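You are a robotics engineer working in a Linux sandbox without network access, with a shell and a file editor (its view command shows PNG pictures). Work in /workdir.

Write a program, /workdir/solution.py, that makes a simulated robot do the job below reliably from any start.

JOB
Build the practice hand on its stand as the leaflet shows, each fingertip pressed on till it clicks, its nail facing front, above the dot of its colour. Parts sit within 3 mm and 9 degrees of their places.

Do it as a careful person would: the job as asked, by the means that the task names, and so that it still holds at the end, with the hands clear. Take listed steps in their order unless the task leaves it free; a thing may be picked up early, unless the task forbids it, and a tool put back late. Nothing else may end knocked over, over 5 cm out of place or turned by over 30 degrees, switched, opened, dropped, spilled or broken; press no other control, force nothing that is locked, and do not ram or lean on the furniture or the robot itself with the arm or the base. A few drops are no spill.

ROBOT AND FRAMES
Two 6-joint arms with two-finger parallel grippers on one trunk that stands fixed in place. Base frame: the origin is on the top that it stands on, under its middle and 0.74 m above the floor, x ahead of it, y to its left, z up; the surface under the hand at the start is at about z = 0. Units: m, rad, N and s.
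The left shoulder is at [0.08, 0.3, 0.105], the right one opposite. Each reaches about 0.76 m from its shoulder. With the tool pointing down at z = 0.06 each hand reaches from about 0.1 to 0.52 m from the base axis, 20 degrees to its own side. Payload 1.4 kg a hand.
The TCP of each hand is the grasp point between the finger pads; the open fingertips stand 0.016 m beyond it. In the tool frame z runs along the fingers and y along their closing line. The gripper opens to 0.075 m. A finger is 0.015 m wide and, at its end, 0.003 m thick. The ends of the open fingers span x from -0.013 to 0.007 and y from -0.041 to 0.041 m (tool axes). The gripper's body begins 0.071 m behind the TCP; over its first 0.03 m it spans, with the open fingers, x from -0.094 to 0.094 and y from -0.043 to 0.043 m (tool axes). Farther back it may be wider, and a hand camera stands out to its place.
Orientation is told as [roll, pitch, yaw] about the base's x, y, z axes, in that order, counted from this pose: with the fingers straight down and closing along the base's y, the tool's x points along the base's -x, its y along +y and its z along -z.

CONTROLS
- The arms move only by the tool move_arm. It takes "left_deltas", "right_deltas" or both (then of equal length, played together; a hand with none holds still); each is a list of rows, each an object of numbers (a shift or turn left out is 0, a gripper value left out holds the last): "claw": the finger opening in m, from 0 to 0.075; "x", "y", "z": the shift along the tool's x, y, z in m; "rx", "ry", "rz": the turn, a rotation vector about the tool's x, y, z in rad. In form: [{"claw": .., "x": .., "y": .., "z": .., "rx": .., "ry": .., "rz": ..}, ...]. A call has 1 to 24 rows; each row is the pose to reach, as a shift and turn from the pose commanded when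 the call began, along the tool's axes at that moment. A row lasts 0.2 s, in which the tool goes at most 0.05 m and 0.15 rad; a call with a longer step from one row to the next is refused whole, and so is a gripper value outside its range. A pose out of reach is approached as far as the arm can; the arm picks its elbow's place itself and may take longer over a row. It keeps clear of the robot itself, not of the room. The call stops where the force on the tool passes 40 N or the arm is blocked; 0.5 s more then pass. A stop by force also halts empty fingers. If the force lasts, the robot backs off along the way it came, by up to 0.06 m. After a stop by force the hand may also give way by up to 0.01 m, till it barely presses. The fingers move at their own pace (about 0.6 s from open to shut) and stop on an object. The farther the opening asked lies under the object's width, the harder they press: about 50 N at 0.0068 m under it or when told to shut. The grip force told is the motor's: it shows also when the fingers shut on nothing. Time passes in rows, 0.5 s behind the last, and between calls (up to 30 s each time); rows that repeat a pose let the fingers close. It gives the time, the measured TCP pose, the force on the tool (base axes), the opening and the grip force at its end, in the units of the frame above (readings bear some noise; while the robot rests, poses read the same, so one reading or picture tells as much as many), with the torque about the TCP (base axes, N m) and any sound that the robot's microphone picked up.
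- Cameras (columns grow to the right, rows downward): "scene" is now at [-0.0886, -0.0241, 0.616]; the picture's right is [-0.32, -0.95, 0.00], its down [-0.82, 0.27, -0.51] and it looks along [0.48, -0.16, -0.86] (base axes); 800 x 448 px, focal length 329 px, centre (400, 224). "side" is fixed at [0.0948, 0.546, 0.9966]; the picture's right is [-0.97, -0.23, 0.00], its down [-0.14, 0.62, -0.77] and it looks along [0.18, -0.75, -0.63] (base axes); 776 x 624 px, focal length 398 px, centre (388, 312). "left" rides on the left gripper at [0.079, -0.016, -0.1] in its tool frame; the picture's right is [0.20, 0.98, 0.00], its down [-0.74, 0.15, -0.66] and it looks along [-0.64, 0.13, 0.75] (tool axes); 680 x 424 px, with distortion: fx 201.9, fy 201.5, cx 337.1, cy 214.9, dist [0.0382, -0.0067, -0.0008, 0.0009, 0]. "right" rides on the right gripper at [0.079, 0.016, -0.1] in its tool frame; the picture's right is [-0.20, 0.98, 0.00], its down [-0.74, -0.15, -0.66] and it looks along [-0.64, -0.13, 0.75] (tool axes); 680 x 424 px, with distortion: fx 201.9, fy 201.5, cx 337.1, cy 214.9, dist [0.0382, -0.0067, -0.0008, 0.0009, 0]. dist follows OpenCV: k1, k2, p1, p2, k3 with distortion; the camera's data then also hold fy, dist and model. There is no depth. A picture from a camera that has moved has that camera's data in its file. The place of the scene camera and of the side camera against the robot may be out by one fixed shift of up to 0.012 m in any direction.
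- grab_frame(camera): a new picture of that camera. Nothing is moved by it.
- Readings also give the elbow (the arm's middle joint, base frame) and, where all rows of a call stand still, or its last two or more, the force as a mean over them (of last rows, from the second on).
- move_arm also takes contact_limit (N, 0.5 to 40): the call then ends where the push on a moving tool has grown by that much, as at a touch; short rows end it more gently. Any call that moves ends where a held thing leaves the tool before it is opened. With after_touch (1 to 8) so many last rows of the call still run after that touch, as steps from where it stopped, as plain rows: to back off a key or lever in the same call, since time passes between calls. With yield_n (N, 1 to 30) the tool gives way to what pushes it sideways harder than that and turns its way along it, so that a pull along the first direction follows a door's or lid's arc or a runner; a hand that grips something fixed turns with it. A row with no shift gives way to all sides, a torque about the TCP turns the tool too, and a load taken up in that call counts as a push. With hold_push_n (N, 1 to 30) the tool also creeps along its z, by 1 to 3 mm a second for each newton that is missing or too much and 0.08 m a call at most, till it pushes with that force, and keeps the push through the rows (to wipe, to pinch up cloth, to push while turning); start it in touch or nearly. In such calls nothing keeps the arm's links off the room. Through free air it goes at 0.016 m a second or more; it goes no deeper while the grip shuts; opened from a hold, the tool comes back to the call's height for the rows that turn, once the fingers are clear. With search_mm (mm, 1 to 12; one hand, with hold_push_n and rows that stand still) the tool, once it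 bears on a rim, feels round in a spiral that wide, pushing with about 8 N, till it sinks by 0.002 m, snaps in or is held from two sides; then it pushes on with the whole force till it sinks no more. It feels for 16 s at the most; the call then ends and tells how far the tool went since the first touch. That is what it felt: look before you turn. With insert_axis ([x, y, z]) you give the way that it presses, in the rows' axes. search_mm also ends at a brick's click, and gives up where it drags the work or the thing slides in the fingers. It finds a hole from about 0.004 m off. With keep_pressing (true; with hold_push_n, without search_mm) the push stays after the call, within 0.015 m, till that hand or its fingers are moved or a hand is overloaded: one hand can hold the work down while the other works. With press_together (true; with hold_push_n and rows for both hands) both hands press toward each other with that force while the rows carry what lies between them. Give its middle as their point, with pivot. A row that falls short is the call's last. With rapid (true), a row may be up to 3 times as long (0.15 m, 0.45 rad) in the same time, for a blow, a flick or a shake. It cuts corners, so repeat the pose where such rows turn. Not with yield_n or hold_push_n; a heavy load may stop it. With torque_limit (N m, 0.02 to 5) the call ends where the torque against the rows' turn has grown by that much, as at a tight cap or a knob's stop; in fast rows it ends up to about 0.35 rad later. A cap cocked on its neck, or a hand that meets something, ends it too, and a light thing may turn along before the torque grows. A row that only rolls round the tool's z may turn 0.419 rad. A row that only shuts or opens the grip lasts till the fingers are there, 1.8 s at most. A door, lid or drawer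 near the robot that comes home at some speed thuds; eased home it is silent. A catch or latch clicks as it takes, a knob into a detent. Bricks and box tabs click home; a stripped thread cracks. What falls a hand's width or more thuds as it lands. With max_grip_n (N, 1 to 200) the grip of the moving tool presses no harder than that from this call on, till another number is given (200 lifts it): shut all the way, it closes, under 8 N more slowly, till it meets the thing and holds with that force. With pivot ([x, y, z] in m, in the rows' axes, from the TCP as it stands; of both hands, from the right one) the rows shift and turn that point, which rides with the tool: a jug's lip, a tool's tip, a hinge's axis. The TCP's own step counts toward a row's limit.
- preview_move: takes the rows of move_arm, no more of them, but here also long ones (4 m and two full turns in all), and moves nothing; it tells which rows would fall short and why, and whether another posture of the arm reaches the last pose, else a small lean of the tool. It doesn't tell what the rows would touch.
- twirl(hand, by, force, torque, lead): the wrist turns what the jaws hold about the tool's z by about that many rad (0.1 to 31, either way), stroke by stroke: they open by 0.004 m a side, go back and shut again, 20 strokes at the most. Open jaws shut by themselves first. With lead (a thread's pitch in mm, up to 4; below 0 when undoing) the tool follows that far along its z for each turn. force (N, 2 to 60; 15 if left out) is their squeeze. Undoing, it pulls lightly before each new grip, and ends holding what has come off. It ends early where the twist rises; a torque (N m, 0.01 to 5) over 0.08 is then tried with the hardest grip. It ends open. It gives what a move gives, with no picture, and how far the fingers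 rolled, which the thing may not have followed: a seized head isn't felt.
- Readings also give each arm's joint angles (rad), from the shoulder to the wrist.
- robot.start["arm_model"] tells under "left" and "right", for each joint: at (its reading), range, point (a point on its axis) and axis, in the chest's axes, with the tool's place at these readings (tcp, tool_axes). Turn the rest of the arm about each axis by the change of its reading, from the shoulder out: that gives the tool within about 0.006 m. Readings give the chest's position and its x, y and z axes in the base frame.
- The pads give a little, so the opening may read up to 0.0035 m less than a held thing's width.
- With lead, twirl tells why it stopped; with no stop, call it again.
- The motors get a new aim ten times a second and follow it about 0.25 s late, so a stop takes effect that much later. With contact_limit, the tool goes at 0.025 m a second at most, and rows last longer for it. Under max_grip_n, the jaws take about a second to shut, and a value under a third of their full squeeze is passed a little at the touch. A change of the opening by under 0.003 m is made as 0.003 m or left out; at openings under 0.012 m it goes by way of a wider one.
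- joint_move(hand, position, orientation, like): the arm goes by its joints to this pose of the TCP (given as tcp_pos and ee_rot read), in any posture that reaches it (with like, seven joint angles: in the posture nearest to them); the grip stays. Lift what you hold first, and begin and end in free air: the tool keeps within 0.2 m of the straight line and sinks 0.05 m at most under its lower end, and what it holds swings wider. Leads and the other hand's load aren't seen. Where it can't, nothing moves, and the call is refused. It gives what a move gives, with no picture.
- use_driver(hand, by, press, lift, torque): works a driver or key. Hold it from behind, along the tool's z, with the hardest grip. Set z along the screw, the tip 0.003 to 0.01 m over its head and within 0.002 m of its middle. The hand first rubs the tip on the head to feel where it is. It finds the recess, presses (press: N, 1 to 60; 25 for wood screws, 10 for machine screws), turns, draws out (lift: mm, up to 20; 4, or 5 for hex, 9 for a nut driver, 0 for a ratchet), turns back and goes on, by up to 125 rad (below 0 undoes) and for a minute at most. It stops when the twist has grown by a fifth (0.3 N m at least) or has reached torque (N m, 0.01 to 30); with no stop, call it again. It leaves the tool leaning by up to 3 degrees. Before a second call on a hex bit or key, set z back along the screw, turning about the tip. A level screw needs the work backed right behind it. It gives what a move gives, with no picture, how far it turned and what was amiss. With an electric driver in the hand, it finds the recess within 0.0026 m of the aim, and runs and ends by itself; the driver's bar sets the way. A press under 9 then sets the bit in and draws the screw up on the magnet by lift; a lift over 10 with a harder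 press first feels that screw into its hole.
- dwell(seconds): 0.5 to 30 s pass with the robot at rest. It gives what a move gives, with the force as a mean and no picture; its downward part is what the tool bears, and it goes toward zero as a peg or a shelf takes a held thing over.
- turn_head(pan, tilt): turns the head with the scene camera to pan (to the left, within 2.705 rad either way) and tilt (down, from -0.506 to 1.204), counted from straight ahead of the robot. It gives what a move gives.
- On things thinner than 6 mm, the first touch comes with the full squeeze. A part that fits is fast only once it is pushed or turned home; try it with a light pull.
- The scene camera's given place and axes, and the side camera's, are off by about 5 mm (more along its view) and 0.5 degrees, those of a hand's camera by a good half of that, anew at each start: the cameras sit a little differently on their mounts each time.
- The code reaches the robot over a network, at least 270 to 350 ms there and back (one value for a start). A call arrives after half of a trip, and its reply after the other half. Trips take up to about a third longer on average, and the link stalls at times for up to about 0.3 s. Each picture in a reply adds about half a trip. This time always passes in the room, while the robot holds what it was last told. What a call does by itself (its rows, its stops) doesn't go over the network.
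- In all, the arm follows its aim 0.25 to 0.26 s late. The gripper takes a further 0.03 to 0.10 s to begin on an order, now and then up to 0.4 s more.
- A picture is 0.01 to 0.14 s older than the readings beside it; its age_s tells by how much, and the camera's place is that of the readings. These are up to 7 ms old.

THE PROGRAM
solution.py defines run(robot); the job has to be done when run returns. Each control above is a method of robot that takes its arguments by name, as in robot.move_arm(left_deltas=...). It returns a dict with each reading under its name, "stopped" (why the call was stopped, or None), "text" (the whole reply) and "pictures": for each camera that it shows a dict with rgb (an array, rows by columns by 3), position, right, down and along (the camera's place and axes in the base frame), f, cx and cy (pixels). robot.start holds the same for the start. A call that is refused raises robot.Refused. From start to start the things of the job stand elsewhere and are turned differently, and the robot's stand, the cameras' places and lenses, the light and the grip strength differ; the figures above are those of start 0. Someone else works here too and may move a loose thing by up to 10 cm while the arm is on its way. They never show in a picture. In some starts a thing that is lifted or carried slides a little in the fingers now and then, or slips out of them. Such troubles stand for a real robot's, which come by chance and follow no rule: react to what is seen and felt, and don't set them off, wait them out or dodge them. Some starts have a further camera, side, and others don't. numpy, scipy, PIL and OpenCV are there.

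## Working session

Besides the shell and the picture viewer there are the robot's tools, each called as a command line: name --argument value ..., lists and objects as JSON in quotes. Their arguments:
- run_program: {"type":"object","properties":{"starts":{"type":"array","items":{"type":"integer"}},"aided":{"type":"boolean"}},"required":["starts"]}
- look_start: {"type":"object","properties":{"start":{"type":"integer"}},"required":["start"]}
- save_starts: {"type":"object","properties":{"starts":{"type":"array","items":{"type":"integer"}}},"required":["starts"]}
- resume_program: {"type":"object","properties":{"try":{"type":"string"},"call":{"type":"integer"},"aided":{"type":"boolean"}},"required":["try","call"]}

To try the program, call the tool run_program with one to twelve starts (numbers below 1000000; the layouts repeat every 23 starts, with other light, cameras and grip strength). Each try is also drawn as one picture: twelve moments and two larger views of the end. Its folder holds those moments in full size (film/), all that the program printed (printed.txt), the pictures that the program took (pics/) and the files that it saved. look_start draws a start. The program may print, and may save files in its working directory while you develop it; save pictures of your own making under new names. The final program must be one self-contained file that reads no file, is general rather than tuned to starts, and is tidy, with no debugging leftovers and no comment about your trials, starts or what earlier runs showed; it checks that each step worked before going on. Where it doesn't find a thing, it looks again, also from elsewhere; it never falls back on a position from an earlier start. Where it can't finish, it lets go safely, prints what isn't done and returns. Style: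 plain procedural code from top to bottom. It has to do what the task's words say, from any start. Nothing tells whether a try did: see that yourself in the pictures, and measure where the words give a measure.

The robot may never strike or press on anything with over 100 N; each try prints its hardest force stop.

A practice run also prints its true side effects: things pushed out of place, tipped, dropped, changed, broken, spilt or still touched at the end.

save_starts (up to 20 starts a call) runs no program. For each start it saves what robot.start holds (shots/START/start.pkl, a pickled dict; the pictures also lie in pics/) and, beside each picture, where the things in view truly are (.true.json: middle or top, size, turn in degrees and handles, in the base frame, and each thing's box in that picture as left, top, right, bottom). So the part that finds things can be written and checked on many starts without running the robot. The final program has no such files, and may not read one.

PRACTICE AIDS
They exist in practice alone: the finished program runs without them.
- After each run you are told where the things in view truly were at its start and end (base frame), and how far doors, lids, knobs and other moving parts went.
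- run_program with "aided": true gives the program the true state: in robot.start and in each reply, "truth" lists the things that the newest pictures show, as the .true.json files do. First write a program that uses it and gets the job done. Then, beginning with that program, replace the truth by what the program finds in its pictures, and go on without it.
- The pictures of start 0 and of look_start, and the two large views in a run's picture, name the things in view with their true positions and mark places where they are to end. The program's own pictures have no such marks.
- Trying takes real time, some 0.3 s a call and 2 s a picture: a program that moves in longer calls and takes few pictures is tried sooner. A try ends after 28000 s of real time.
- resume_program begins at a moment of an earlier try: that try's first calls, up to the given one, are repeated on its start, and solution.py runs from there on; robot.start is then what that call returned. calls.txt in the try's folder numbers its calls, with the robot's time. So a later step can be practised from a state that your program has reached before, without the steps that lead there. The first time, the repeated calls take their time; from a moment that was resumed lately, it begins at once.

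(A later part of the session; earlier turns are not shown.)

```bash
cd /workdir; cat > truth.py <<'E'
import json,glob,pickle
def things(s):
    T={}
    for f in sorted(glob.glob(f'/workdir/shots/{s}/pics/*.true.json')):
        for t in json.load(open(f))['things']:
            T[(t['name'],tuple(t['centre']))]=t
    return [T[k] for k in sorted(T)]
def start(s): return pickle.load(open(f'/workdir/shots/{s}/start.pkl','rb'))
E
python3 - <<'E'
import json,glob,pickle,numpy as np,cv2
from truth import *
ims=[]
for s in range(23):
    T=things(s); d=start(s)
    print('==',s,list(d['pictures']),'L',d['left_tcp_pos'],'R',d['right_tcp_pos'],d.get('head pan, tilt'),d['pictures']['scene']['position'],d['pictures']['scene']['f'], d['pictures']['scene']['rgb'].shape)
    for t in T:
        n=t['name']
        if n in('hand stand','finger holder','palm holder','practice hand leaflet'): 
            print('   ',n,t['centre'][:2],t.get('yaw'),end=';')
    print()
    for t in T:
        n=t['name']
        if n in('hand stand','finger holder','palm holder','practice hand leaflet','purple t-shirt'): continue
        ft=t.get('foot_top_z')
        if t.get('tilt')==0 and ft[0] in (0.004,0.016): continue
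        print('      *',t['name'],t['centre'],t.get('yaw'),t.get('tilt'),t.get('foot_top_z'))
    im=d['pictures']['scene']['rgb'][:,:,::-1].copy()
    cv2.putText(im,str(s),(5,30),0,1,(0,0,255),2)
    ims.append(cv2.resize(im,(800,448)))
ims.append(ims[0]*0)
for k in range(4):
    a=ims[k*6:k*6+6]
    cv2.imwrite(f'v/m{k}.png',np.vstack([np.hstack(a[i*2:i*2+2]) for i in range(3)]))
print(start(1)['text']); print(start(2)['text'])
E
```

```text
== 0 ['scene', 'right', 'left', 'side'] L [0.3993, 0.2935, 0.1165] R [0.1872, -0.6288, 0.1164] [-0.325, 1.035] [-0.0886 -0.0241  0.616 ] 329.1 (448, 800, 3)
    finger holder [0.317, -0.504] -100.0;    hand stand [0.213, -0.192] 91.0;    palm holder [0.328, 0.108] -84.0;
      * practice thumb [0.406, -0.368, 0.027] 156.0 0 [0.0, 0.053]
      * wrist piece [0.19, 0.1, 0.031] -175.0 8 [-0.002, 0.064]
== 1 ['scene', 'right', 'left', 'side'] L [0.3995, 0.2931, 0.1155] R [0.399, -0.2926, 0.1233] None [-0.5165  0.7543  0.9051] 484.3 (448, 800, 3)
    finger holder [0.271, -0.22] -87.0;    hand stand [0.139, 0.06] 4.0;    palm holder [0.283, 0.289] -96.0;    practice hand leaflet [0.525, 0.14] -90.0;
      * practice thumb [0.201, -0.404, 0.01] 16.0 89 [0.0, 0.021]
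== 2 ['scene', 'right', 'left', 'side'] L [0.4001, 0.2923, 0.1151] R [0.3995, -0.292, 0.1222] None [ 1.8834 -0.3926  0.9767] 609.1 (448, 800, 3)
    finger holder [0.156, -0.092] 135.0;    hand stand [0.395, -0.277] 116.0;    palm holder [0.648, -0.47] 138.0;    practice hand leaflet [0.283, -0.591] 143.0;
      * practice thumb [0.018, -0.141, 0.027] 97.0 0 [0.0, 0.053]
== 3 ['scene', 'right', 'left', 'side'] L [0.3989, 0.2928, 0.1158] R [0.1882, -0.6284, 0.1161] None [-0.049   0.5225  0.7686] 352.2 (448, 800, 3)
    finger holder [0.317, -0.499] -86.0;    hand stand [0.273, -0.211] 57.0;    palm holder [0.326, 0.111] -98.0;
      * practice thumb [0.124, -0.58, 0.01] 98.0 89 [-0.005, 0.025]
      * teal fingertip [0.282, -0.595, 0.024] -47.0 92 [0.015, 0.032]
      * yellow fingertip [0.28, -0.403, 0.024] -178.0 92 [0.015, 0.032]
== 4 ['scene', 'right', 'left', 'side'] L [0.3985, 0.2919, 0.1159] R [0.1869, -0.6265, 0.1166] None [-0.3127  0.8206  0.6294] 567.6 (448, 800, 3)
    finger holder [0.305, -0.475] -90.0;    hand stand [0.28, -0.225] -18.0;    palm holder [0.326, 0.139] -83.0;
      * practice thumb [0.211, -0.589, 0.027] -92.0 0 [0.0, 0.053]
      * wrist piece [0.131, 0.127, 0.019] -83.0 95 [-0.003, 0.042]
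      * yellow fingertip [0.236, -0.391, 0.024] 21.0 91 [0.015, 0.032]
== 5 ['scene', 'right', 'left', 'side'] L [0.3993, 0.2928, 0.1159] R [0.1874, -0.6274, 0.117] None [-0.5798  0.5334  1.1039] 431.5 (448, 800, 3)
    finger holder [0.305, -0.475] -90.0;    hand stand [0.223, -0.202] 109.0;    palm holder [0.238, 0.122] -103.0;
      * pink fingertip [0.236, -0.524, 0.024] -2.0 91 [0.015, 0.032]
      * practice thumb [0.323, -0.308, 0.01] 175.0 89 [-0.005, 0.025]
      * yellow fingertip [0.239, -0.399, 0.024] 154.0 92 [0.015, 0.032]
== 6 ['scene', 'right', 'left', 'side'] L [0.3992, 0.2922, 0.1158] R [0.1882, -0.6287, 0.1168] [-0.305, 0.967] [-0.0832 -0.0242  0.6213] 273.3 (448, 800, 3)
    finger holder [0.305, -0.475] -90.0;    hand stand [0.247, -0.209] 75.0;    palm holder [0.26, 0.097] -93.0;
      * pink fingertip [0.236, -0.507, 0.024] -153.0 92 [0.015, 0.032]
      * practice thumb [0.442, -0.527, 0.027] 161.0 0 [0.0, 0.053]
== 7 ['scene', 'right', 'left', 'side'] L [0.4009, 0.2918, 0.1177] R [0.4002, -0.2929, 0.1242] None [1.4422 0.5116 1.122 ] 527.2 (448, 800, 3)
    finger holder [0.144, -0.084] 135.0;    hand stand [0.398, -0.273] -27.0;    palm holder [0.581, -0.453] 141.0;    practice hand leaflet [0.267, -0.554] 144.0;
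      * practice thumb [0.25, 0.007, 0.027] 149.0 0 [0.0, 0.053]
== 8 ['scene', 'right', 'left', 'side'] L [0.3987, 0.2925, 0.1162] R [0.4, -0.2921, 0.1228] None [1.2025 0.3373 1.5668] 401.9 (448, 800, 3)
    finger holder [0.156, -0.092] 135.0;    hand stand [0.319, -0.213] 123.0;    palm holder [0.615, -0.425] 152.0;    practice hand leaflet [0.303, -0.547] 141.0;
      * palm piece [0.438, -0.417, 0.016] -115.0 92 [-0.003, 0.035]
      * practice thumb [0.175, -0.234, 0.027] -86.0 0 [0.0, 0.053]
      * wrist piece [0.531, -0.332, 0.031] -29.0 8 [-0.002, 0.064]
== 9 ['scene', 'right', 'left', 'side'] L [0.3973, 0.2918, 0.1157] R [0.4002, -0.2918, 0.1222] None [ 1.9184 -0.0273  1.0107] 615.4 (448, 800, 3)
    finger holder [0.156, -0.092] 135.0;    hand stand [0.413, -0.213] 112.0;    palm holder [0.621, -0.436] 151.0;    practice hand leaflet [0.321, -0.564] 141.0;
      * practice thumb [0.215, -0.238, 0.027] -177.0 0 [0.0, 0.053]
      * wrist piece [0.515, -0.288, 0.019] -116.0 95 [-0.003, 0.042]
== 10 ['scene', 'right', 'left', 'side'] L [0.3998, 0.2922, 0.1146] R [0.1874, -0.626, 0.1166] [-0.175, 1.03] [-0.0853 -0.0132  0.6165] 353.6 (448, 800, 3)
    finger holder [0.305, -0.375] -90.0;    hand stand [0.21, -0.188] 11.0;    palm holder [0.287, 0.196] -89.0;
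      * palm piece [0.214, 0.089, 0.051] 125.0 0 [0.0, 0.102]
      * pink fingertip [0.242, -0.418, 0.024] 22.0 92 [0.015, 0.032]
      * practice thumb [0.442, -0.35, 0.027] 76.0 0 [0.0, 0.053]
== 11 ['scene', 'right', 'left', 'side'] L [0.4003, 0.2917, 0.1194] R [0.3994, -0.2926, 0.124] None [-0.1619  0.5772  0.8993] 343.6 (448, 800, 3)
    finger holder [0.255, -0.225] -90.0;    hand stand [0.208, 0.058] 32.0;    palm holder [0.274, 0.299] -81.0;    practice hand leaflet [0.525, 0.14] -90.0;
      * practice thumb [0.39, -0.184, 0.027] 150.0 0 [0.0, 0.053]
      * teal fingertip [0.219, -0.317, 0.024] -82.0 92 [0.015, 0.032]
      * wrist piece [0.154, 0.179, 0.031] 4.0 8 [-0.002, 0.064]
== 12 ['scene', 'right', 'left', 'side'] L [0.3996, 0.2926, 0.1138] R [0.3977, -0.2926, 0.1281] None [ 1.8747 -0.6125  0.734 ] 615.4 (448, 800, 3)
    finger holder [0.156, -0.092] 135.0;    hand stand [0.408, -0.252] 24.0;    palm holder [0.604, -0.46] 165.0;    practice hand leaflet [0.299, -0.567] 138.0;
      * practice thumb [0.04, -0.169, 0.027] -23.0 0 [0.0, 0.053]
== 13 ['scene', 'right', 'left', 'side'] L [0.3991, 0.2918, 0.1151] R [0.1876, -0.6292, 0.1154] None [1.1361 0.4831 1.502 ] 353.2 (448, 800, 3)
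    finger holder [0.317, -0.474] -85.0;    hand stand [0.246, -0.188] 2.0;    palm holder [0.295, 0.126] -88.0;
      * practice thumb [0.137, -0.565, 0.01] -84.0 89 [-0.003, 0.024]
      * yellow fingertip [0.274, -0.407, 0.024] -21.0 91 [0.013, 0.035]
== 14 ['scene', 'right', 'left', 'side'] L [0.3982, 0.292, 0.1151] R [0.4009, -0.2932, 0.1224] None [ 1.0309 -0.16    1.0496] 329.4 (448, 800, 3)
    finger holder [0.15, -0.089] 137.0;    hand stand [0.344, -0.221] -107.0;    palm holder [0.594, -0.507] 125.0;    practice hand leaflet [0.276, -0.59] 133.0;
      * palm piece [0.484, -0.458, 0.051] -69.0 0 [0.0, 0.102]
      * practice thumb [0.161, -0.25, 0.027] -92.0 0 [0.0, 0.053]
      * teal fingertip [0.134, 0.011, 0.024] 61.0 92 [0.015, 0.032]
      * wrist piece [0.539, -0.296, 0.029] 163.0 0 [0.0, 0.058]
== 15 ['scene', 'right', 'left', 'side'] L [0.399, 0.2917, 0.1172] R [0.3993, -0.294, 0.1231] None [1.5192 0.321  0.8896] 547.7 (448, 800, 3)
    finger holder [0.156, -0.092] 135.0;    hand stand [0.347, -0.246] -31.0;    palm holder [0.546, -0.466] 146.0;    practice hand leaflet [0.255, -0.565] 135.0;
      * practice thumb [0.163, 0.076, 0.027] 44.0 0 [0.0, 0.053]
      * wrist piece [0.661, -0.376, 0.031] 99.0 7 [-0.003, 0.064]
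== 16 ['scene', 'right', 'left', 'side'] L [0.3985, 0.2922, 0.1146] R [0.399, -0.2921, 0.1218] None [1.1295 0.3294 0.8735] 384.8 (448, 800, 3)
    finger holder [0.147, -0.088] 137.0;    hand stand [0.428, -0.238] -159.0;    palm holder [0.51, -0.453] 137.0;    practice hand leaflet [0.255, -0.541] 136.0;
      * wrist piece [0.637, -0.324, 0.019] 103.0 95 [-0.003, 0.042]
== 17 ['scene', 'right', 'left', 'side'] L [0.3988, 0.2933, 0.1162] R [0.3997, -0.2929, 0.1233] None [1.1682 0.5911 0.7995] 444.2 (448, 800, 3)
    finger holder [0.156, -0.092] 135.0;    hand stand [0.403, -0.253] 156.0;    palm holder [0.568, -0.48] 139.0;    practice hand leaflet [0.266, -0.583] 141.0;
      * blue fingertip [0.228, -0.074, 0.024] -157.0 81 [0.014, 0.035]
      * practice thumb [0.058, -0.147, 0.026] 167.0 89 [0.013, 0.039]
      * yellow fingertip [0.275, -0.114, 0.024] 90.0 92 [0.014, 0.034]
== 18 ['scene', 'right', 'left', 'side'] L [0.3997, 0.2918, 0.1159] R [0.3997, -0.2918, 0.1232] None [ 1.4107 -0.3715  1.0461] 415.9 (448, 800, 3)
    finger holder [0.156, -0.092] 135.0;    hand stand [0.435, -0.219] 3.0;    palm holder [0.6, -0.445] 125.0;    practice hand leaflet [0.319, -0.517] 135.0;
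      * practice thumb [0.321, -0.069, 0.027] 62.0 0 [0.0, 0.053]
      * red fingertip [0.194, -0.043, 0.026] -81.0 88 [0.014, 0.037]
== 19 ['scene', 'right', 'left', 'side'] L [0.3993, 0.2918, 0.1154] R [0.1881, -0.6278, 0.117] None [1.0292 0.451  1.5667] 325.9 (448, 800, 3)
    finger holder [0.305, -0.475] -90.0;    hand stand [0.269, -0.214] 143.0;    palm holder [0.233, 0.136] -98.0;    practice hand leaflet [0.513, 0.013] -93.0;
      * practice thumb [0.441, -0.42, 0.027] 160.0 0 [0.0, 0.053]
== 20 ['scene', 'right', 'left', 'side'] L [0.3996, 0.2925, 0.1148] R [0.3994, -0.2924, 0.1219] None [1.19   0.3577 0.8224] 477.5 (448, 800, 3)
    hand stand [0.397, -0.264] 108.0;    palm holder [0.567, -0.465] 139.0;    practice hand leaflet [0.242, -0.549] 141.0;
      * palm piece [0.469, -0.594, 0.039] -41.0 48 [-0.008, 0.085]
      * practice thumb [0.112, 0.046, 0.027] -118.0 0 [0.0, 0.053]
      * wax warmer [0.521, -0.203, -0.156] 135.0 0 [-0.206, -0.106]
== 21 ['scene', 'right', 'left', 'side'] L [0.4004, 0.2918, 0.1162] R [0.4004, -0.2932, 0.1223] None [1.5162 0.2148 1.068 ] 519.0 (448, 800, 3)
    finger holder [0.156, -0.092] 135.0;    hand stand [0.353, -0.172] -119.0;    palm holder [0.58, -0.491] 159.0;
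      * practice thumb [0.133, -0.257, 0.027] 119.0 0 [0.0, 0.053]
      * wax warmer [0.521, -0.203, -0.156] 135.0 0 [-0.206, -0.106]
== 22 ['scene', 'right', 'left', 'side'] L [0.3998, 0.2915, 0.1155] R [0.4004, -0.2929, 0.1219] None [ 2.2086 -0.0476  1.5172] 615.4 (448, 800, 3)
    finger holder [0.149, -0.081] 135.0;    hand stand [0.361, -0.261] -155.0;    palm holder [0.529, -0.463] 122.0;    practice hand leaflet [0.238, -0.556] 139.0;
      * practice thumb [0.269, -0.134, 0.027] -48.0 0 [0.0, 0.053]
      * teal fingertip [0.142, 0.013, 0.024] 29.0 92 [0.015, 0.032]
clock: 0.0
left_tcp_pos: [0.3995, 0.2931, 0.1155]
left_ee_rot: [-0.016, -0.002, 0.005]
left_wrist_force: [0.6, 0.0, 0.6]
left_torque: [-0.05, -0.01, 0.02]
left_finger_gap: 0.0751
left_grasp_force: 0.0
left_joint angles: [0.01, 0.433, 0.0, 1.333, 1.374, 1.555, 0.016]
left_elbow: [0.1909, 0.2991, 0.345]
right_tcp_pos: [0.399, -0.2926, 0.1233]
right_ee_rot: [0.019, 0.007, -0.01]
right_wrist_force: [0.0, -0.5, -0.2]
right_torque: [0.01, 0.0, 0.03]
right_finger_gap: 0.0751
right_grasp_force: 0.0
right_joint angles: [0.01, 0.443, 0.0, 1.29, 1.415, 1.552, 0.019]
right_elbow: [0.1932, -0.299, 0.3429]
chest position: [0.0, 0.0001, 0.105]
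chest axes: [[1.0, 0.0, 0.0], [0.0, 1.0, 0.0], [0.0, 0.0, 1.0]]
clock: 0.0
left_tcp_pos: [0.4001, 0.2923, 0.1151]
left_ee_rot: [-0.019, -0.005, 0.01]
left_wrist_force: [0.8, -0.2, 0.3]
left_torque: [-0.01, -0.03, 0.03]
left_finger_gap: 0.0749
left_grasp_force: 0.1
left_joint angles: [0.01, 0.433, 0.0, 1.335, 1.368, 1.552, 0.021]
left_elbow: [0.1911, 0.2991, 0.3452]
right_tcp_pos: [0.3995, -0.292, 0.1222]
right_ee_rot: [0.019, 0.009, -0.011]
right_wrist_force: [0.1, -0.9, 0.4]
right_torque: [-0.02, -0.03, 0.01]
right_finger_gap: 0.0749
right_grasp_force: 0.1
right_joint angles: [0.01, 0.447, 0.0, 1.29, 1.415, 1.55, 0.021]
right_elbow: [0.1939, -0.2977, 0.3429]
chest position: [-0.0001, -0.0001, 0.105]
chest axes: [[1.0, 0.0, 0.0], [0.0, 1.0, 0.0], [0.0, 0.0, 1.0]]
```

View /workdir/v/m0.png

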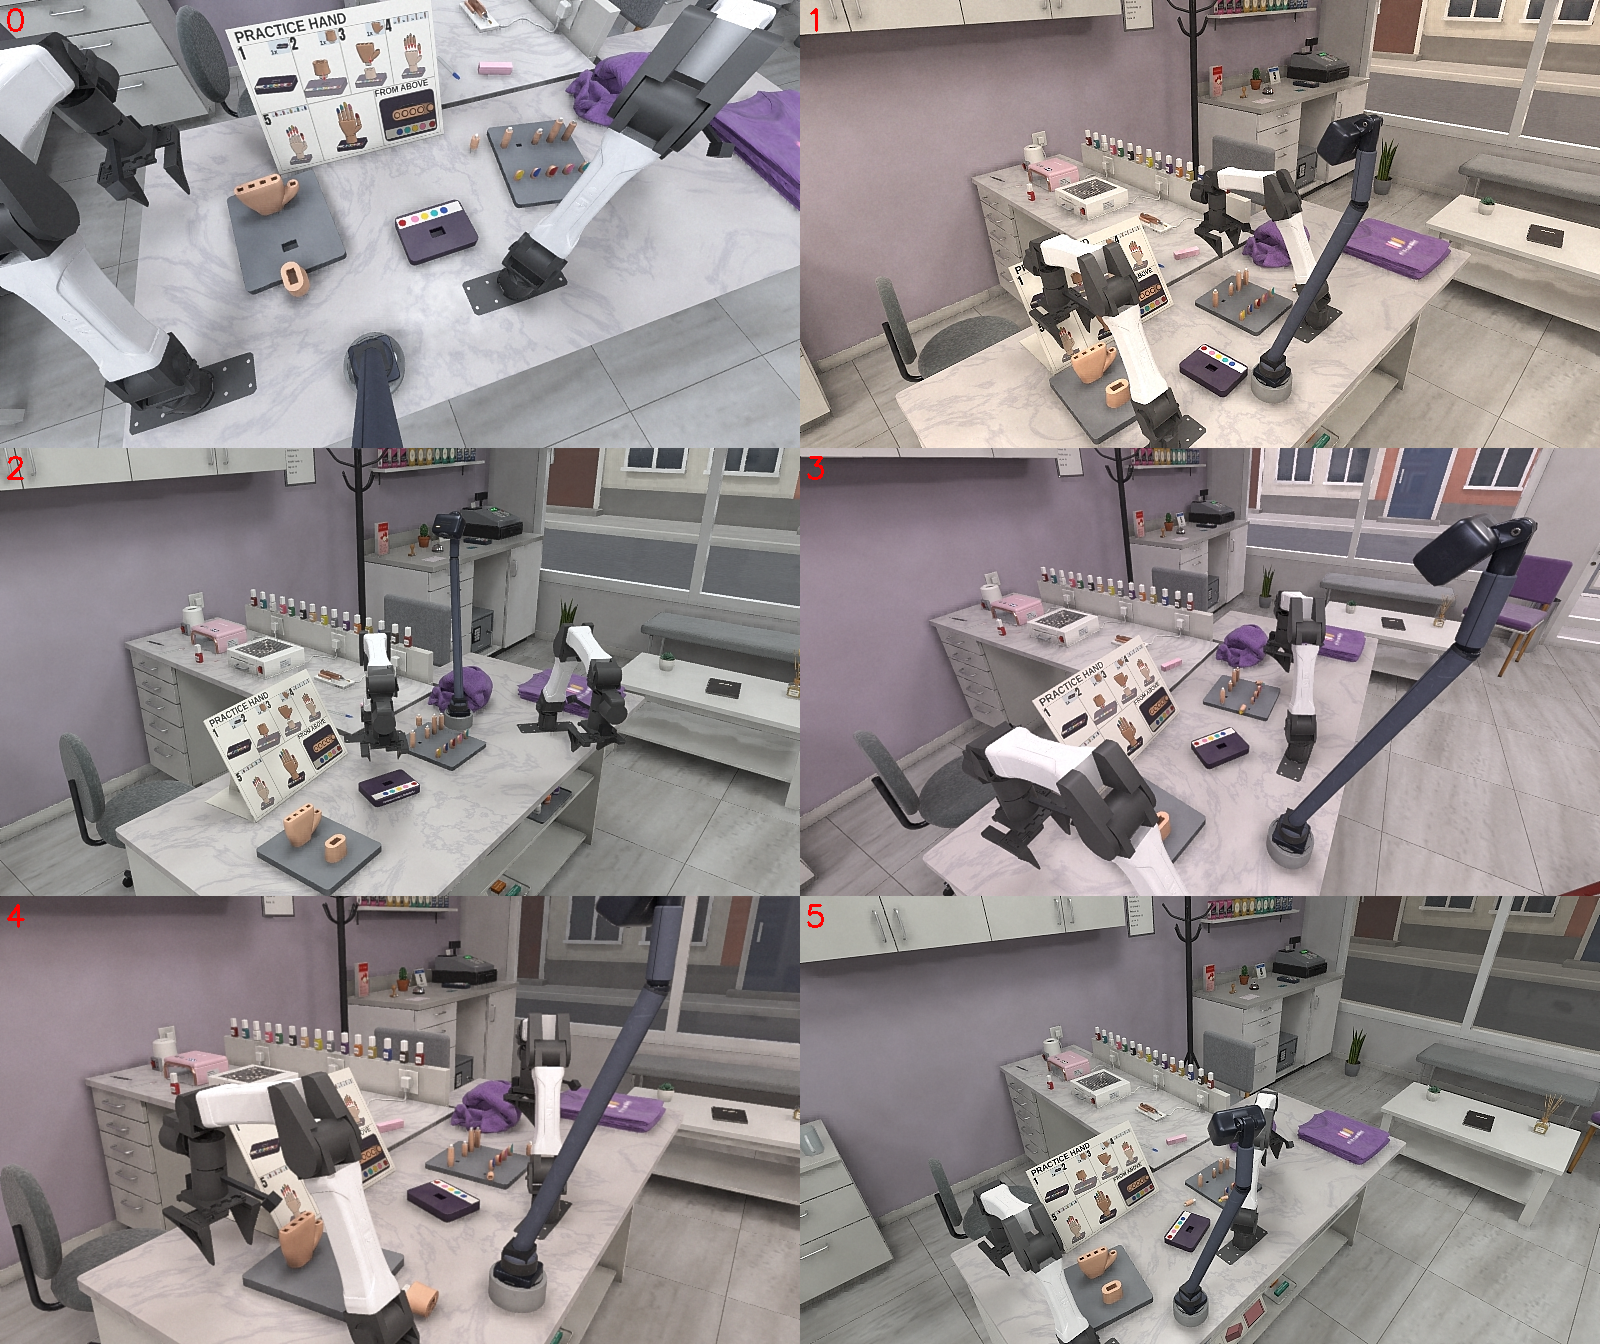

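View /workdir/v/m1.png

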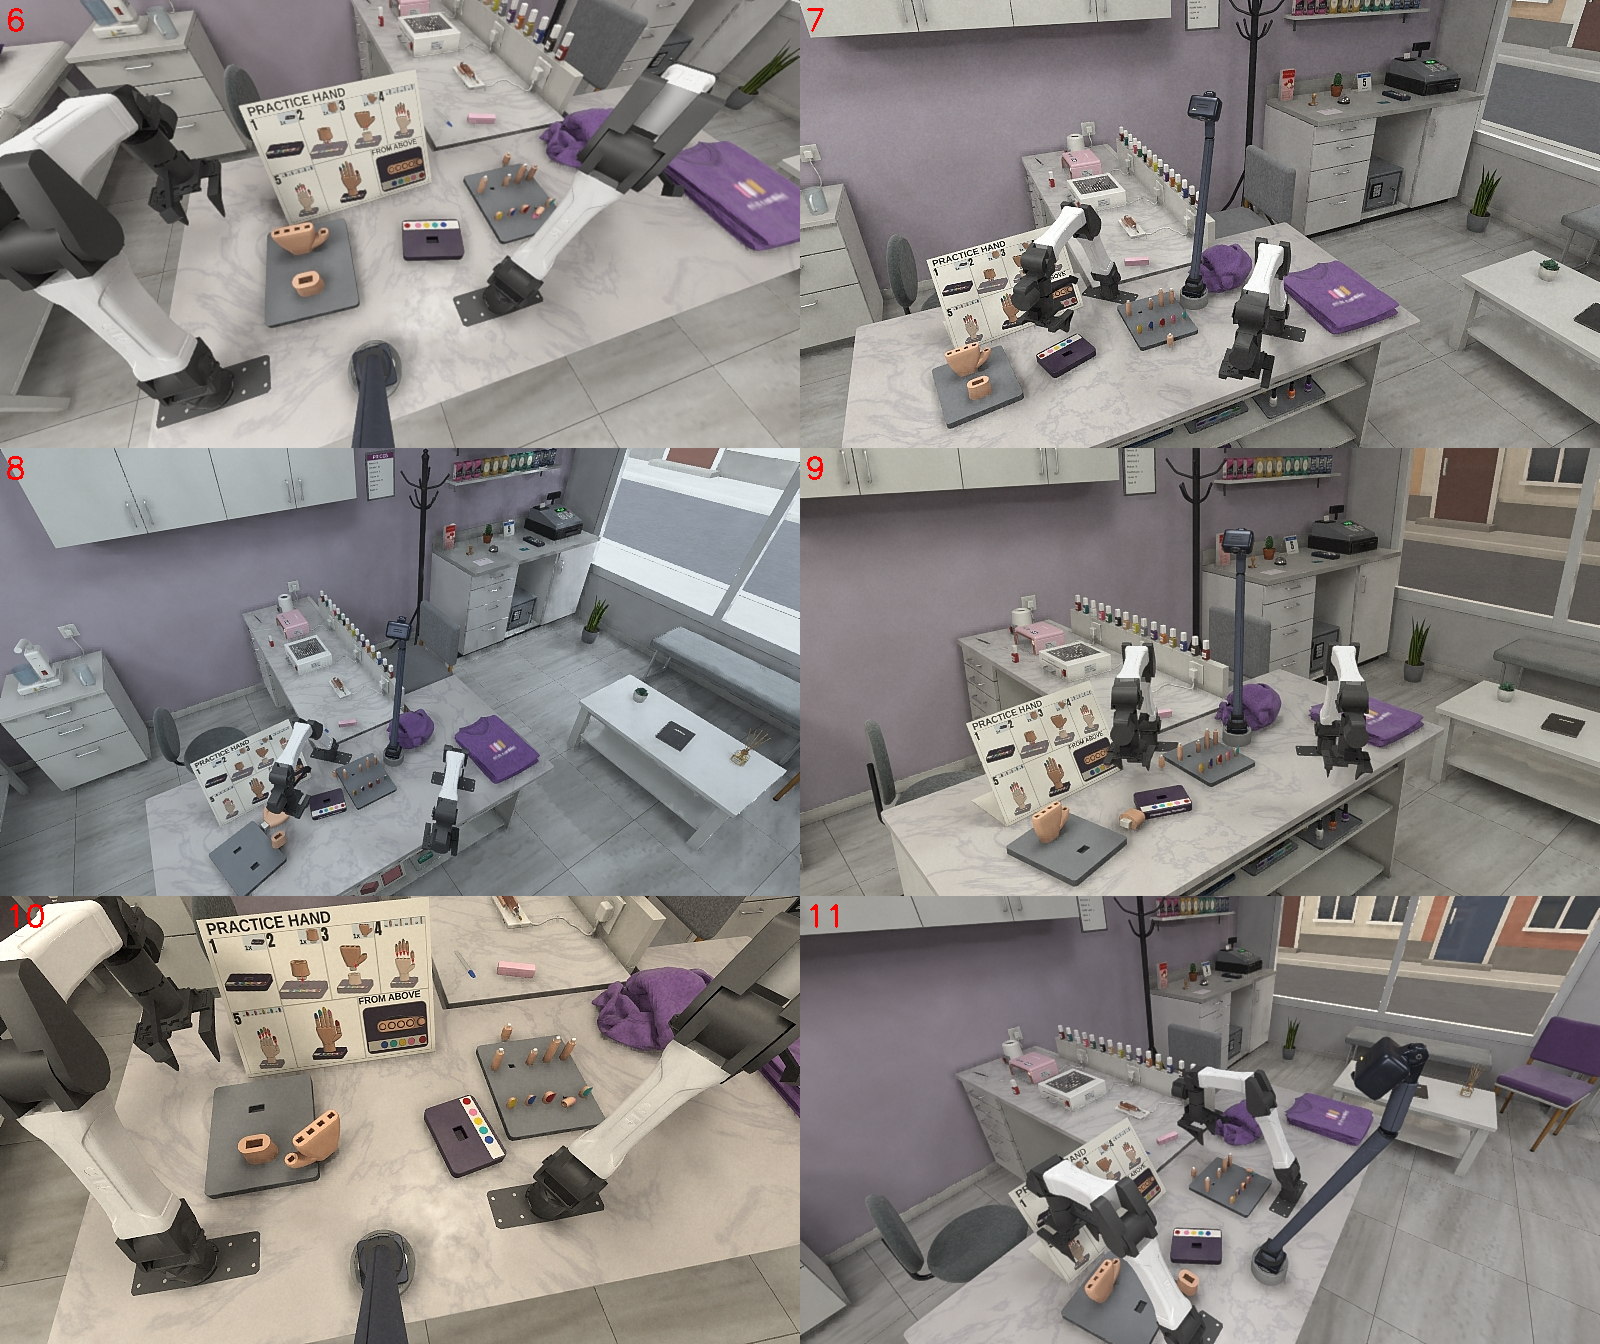

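View /workdir/v/m2.png

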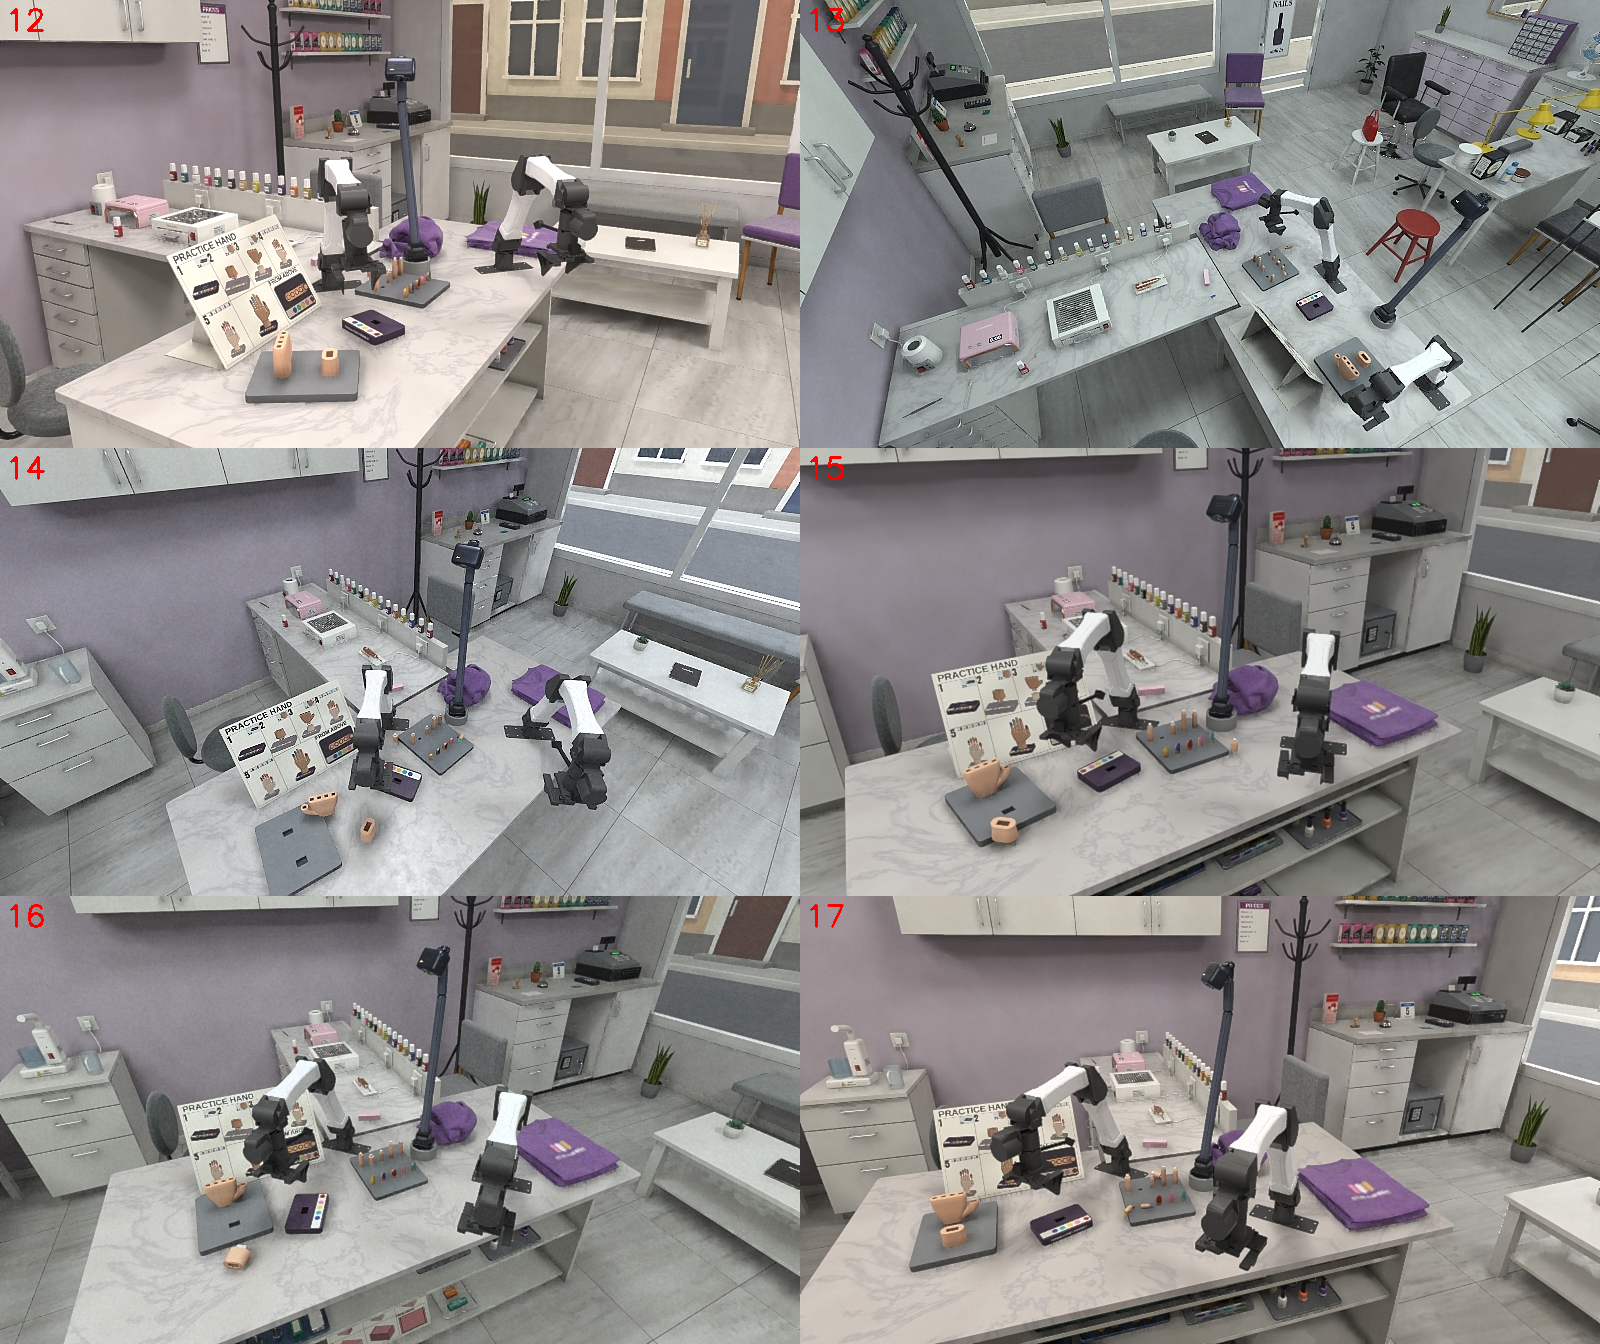

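View /workdir/v/m3.png

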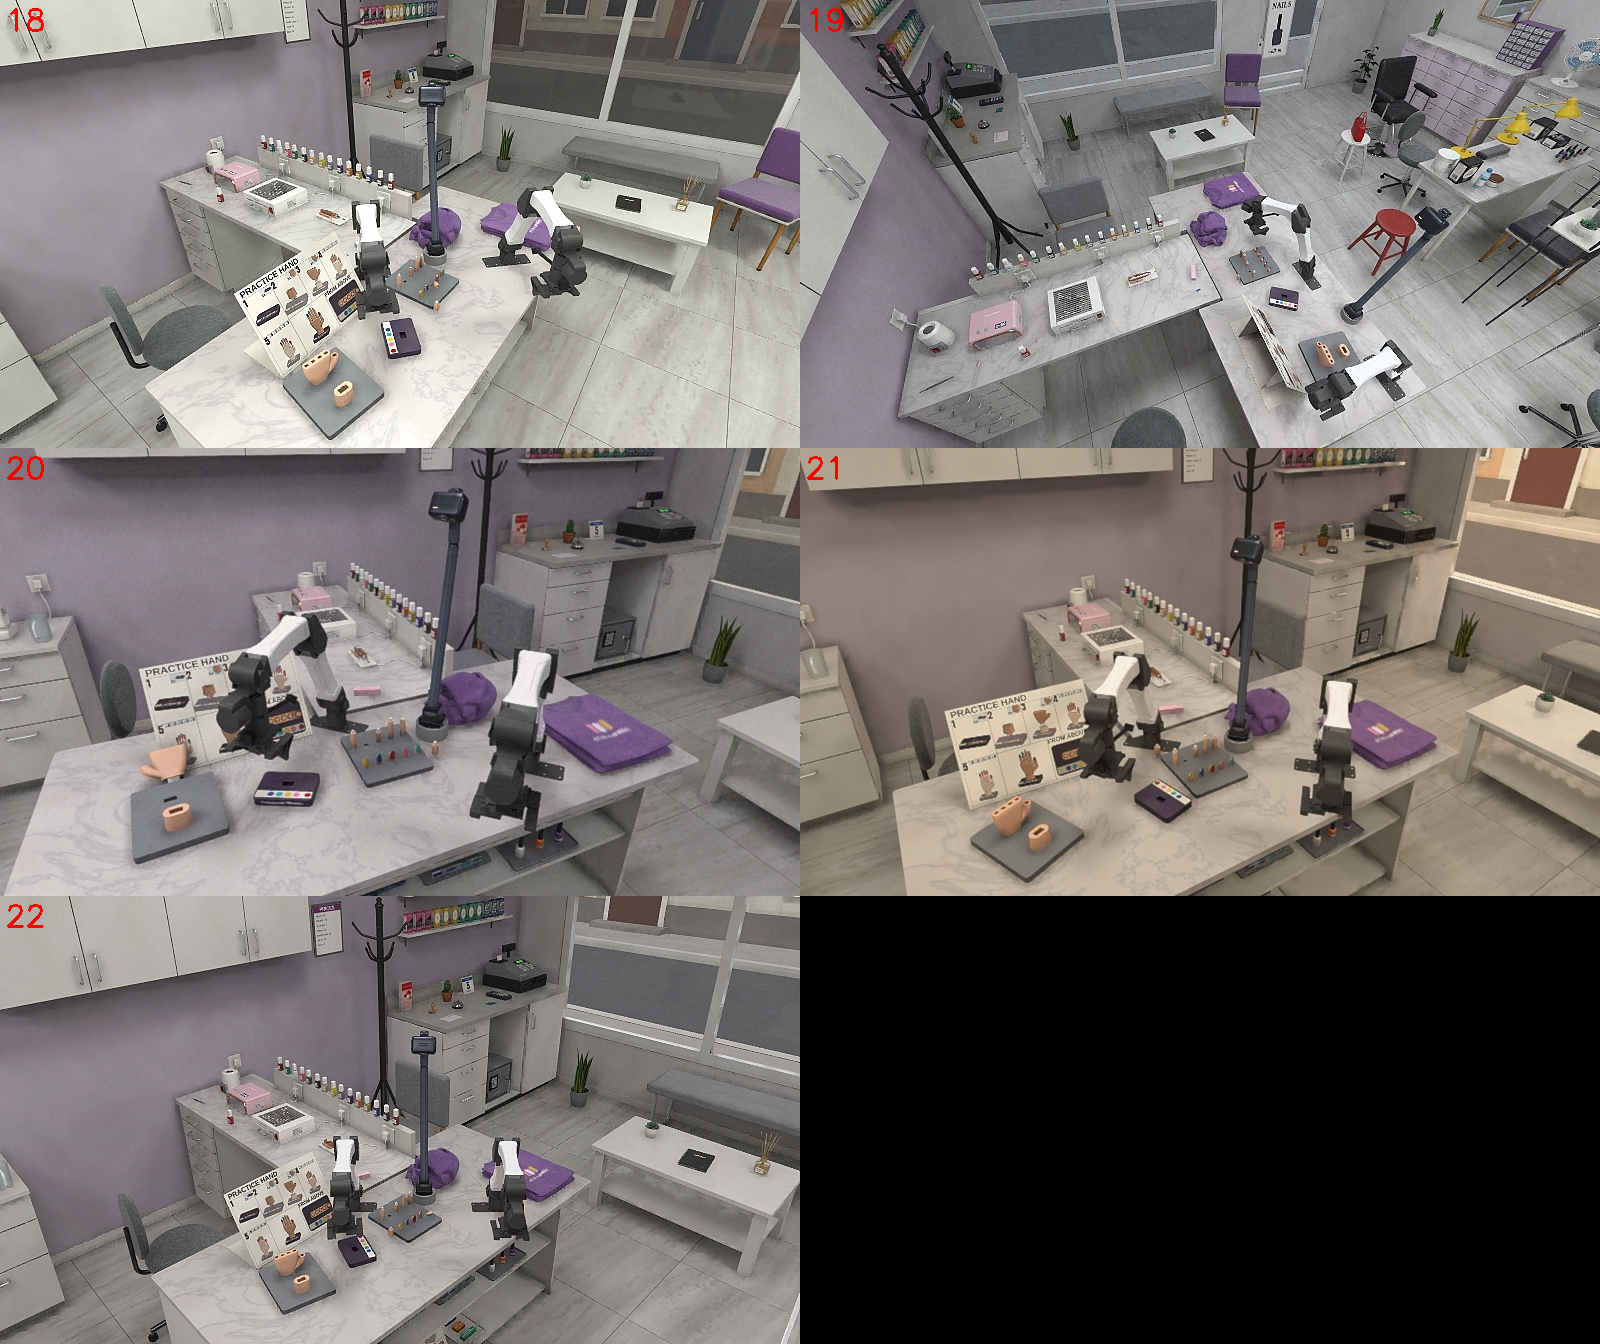

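save_starts --starts '[23,24,26,31,43,46,1000,50003]'

```text
shots/23: start.pkl, pics/000_scene.true.json, pics/000_right.true.json, pics/000_left.true.json, pics/000_side.true.json
shots/24: start.pkl, pics/000_scene.true.json, pics/000_right.true.json, pics/000_left.true.json, pics/000_side.true.json
shots/26: start.pkl, pics/000_scene.true.json, pics/000_right.true.json, pics/000_left.true.json, pics/000_side.true.json
shots/31: start.pkl, pics/000_scene.true.json, pics/000_right.true.json, pics/000_left.true.json, pics/000_side.true.json
shots/43: start.pkl, pics/000_scene.true.json, pics/000_right.true.json, pics/000_left.true.json, pics/000_side.true.json
shots/46: start.pkl, pics/000_scene.true.json, pics/000_right.true.json, pics/000_left.true.json, pics/000_side.true.json
shots/1000: start.pkl, pics/000_scene.true.json, pics/000_right.true.json, pics/000_left.true.json, pics/000_side.true.json
shots/50003: start.pkl, pics/000_scene.true.json, pics/000_right.true.json, pics/000_left.true.json, pics/000_side.true.json
```

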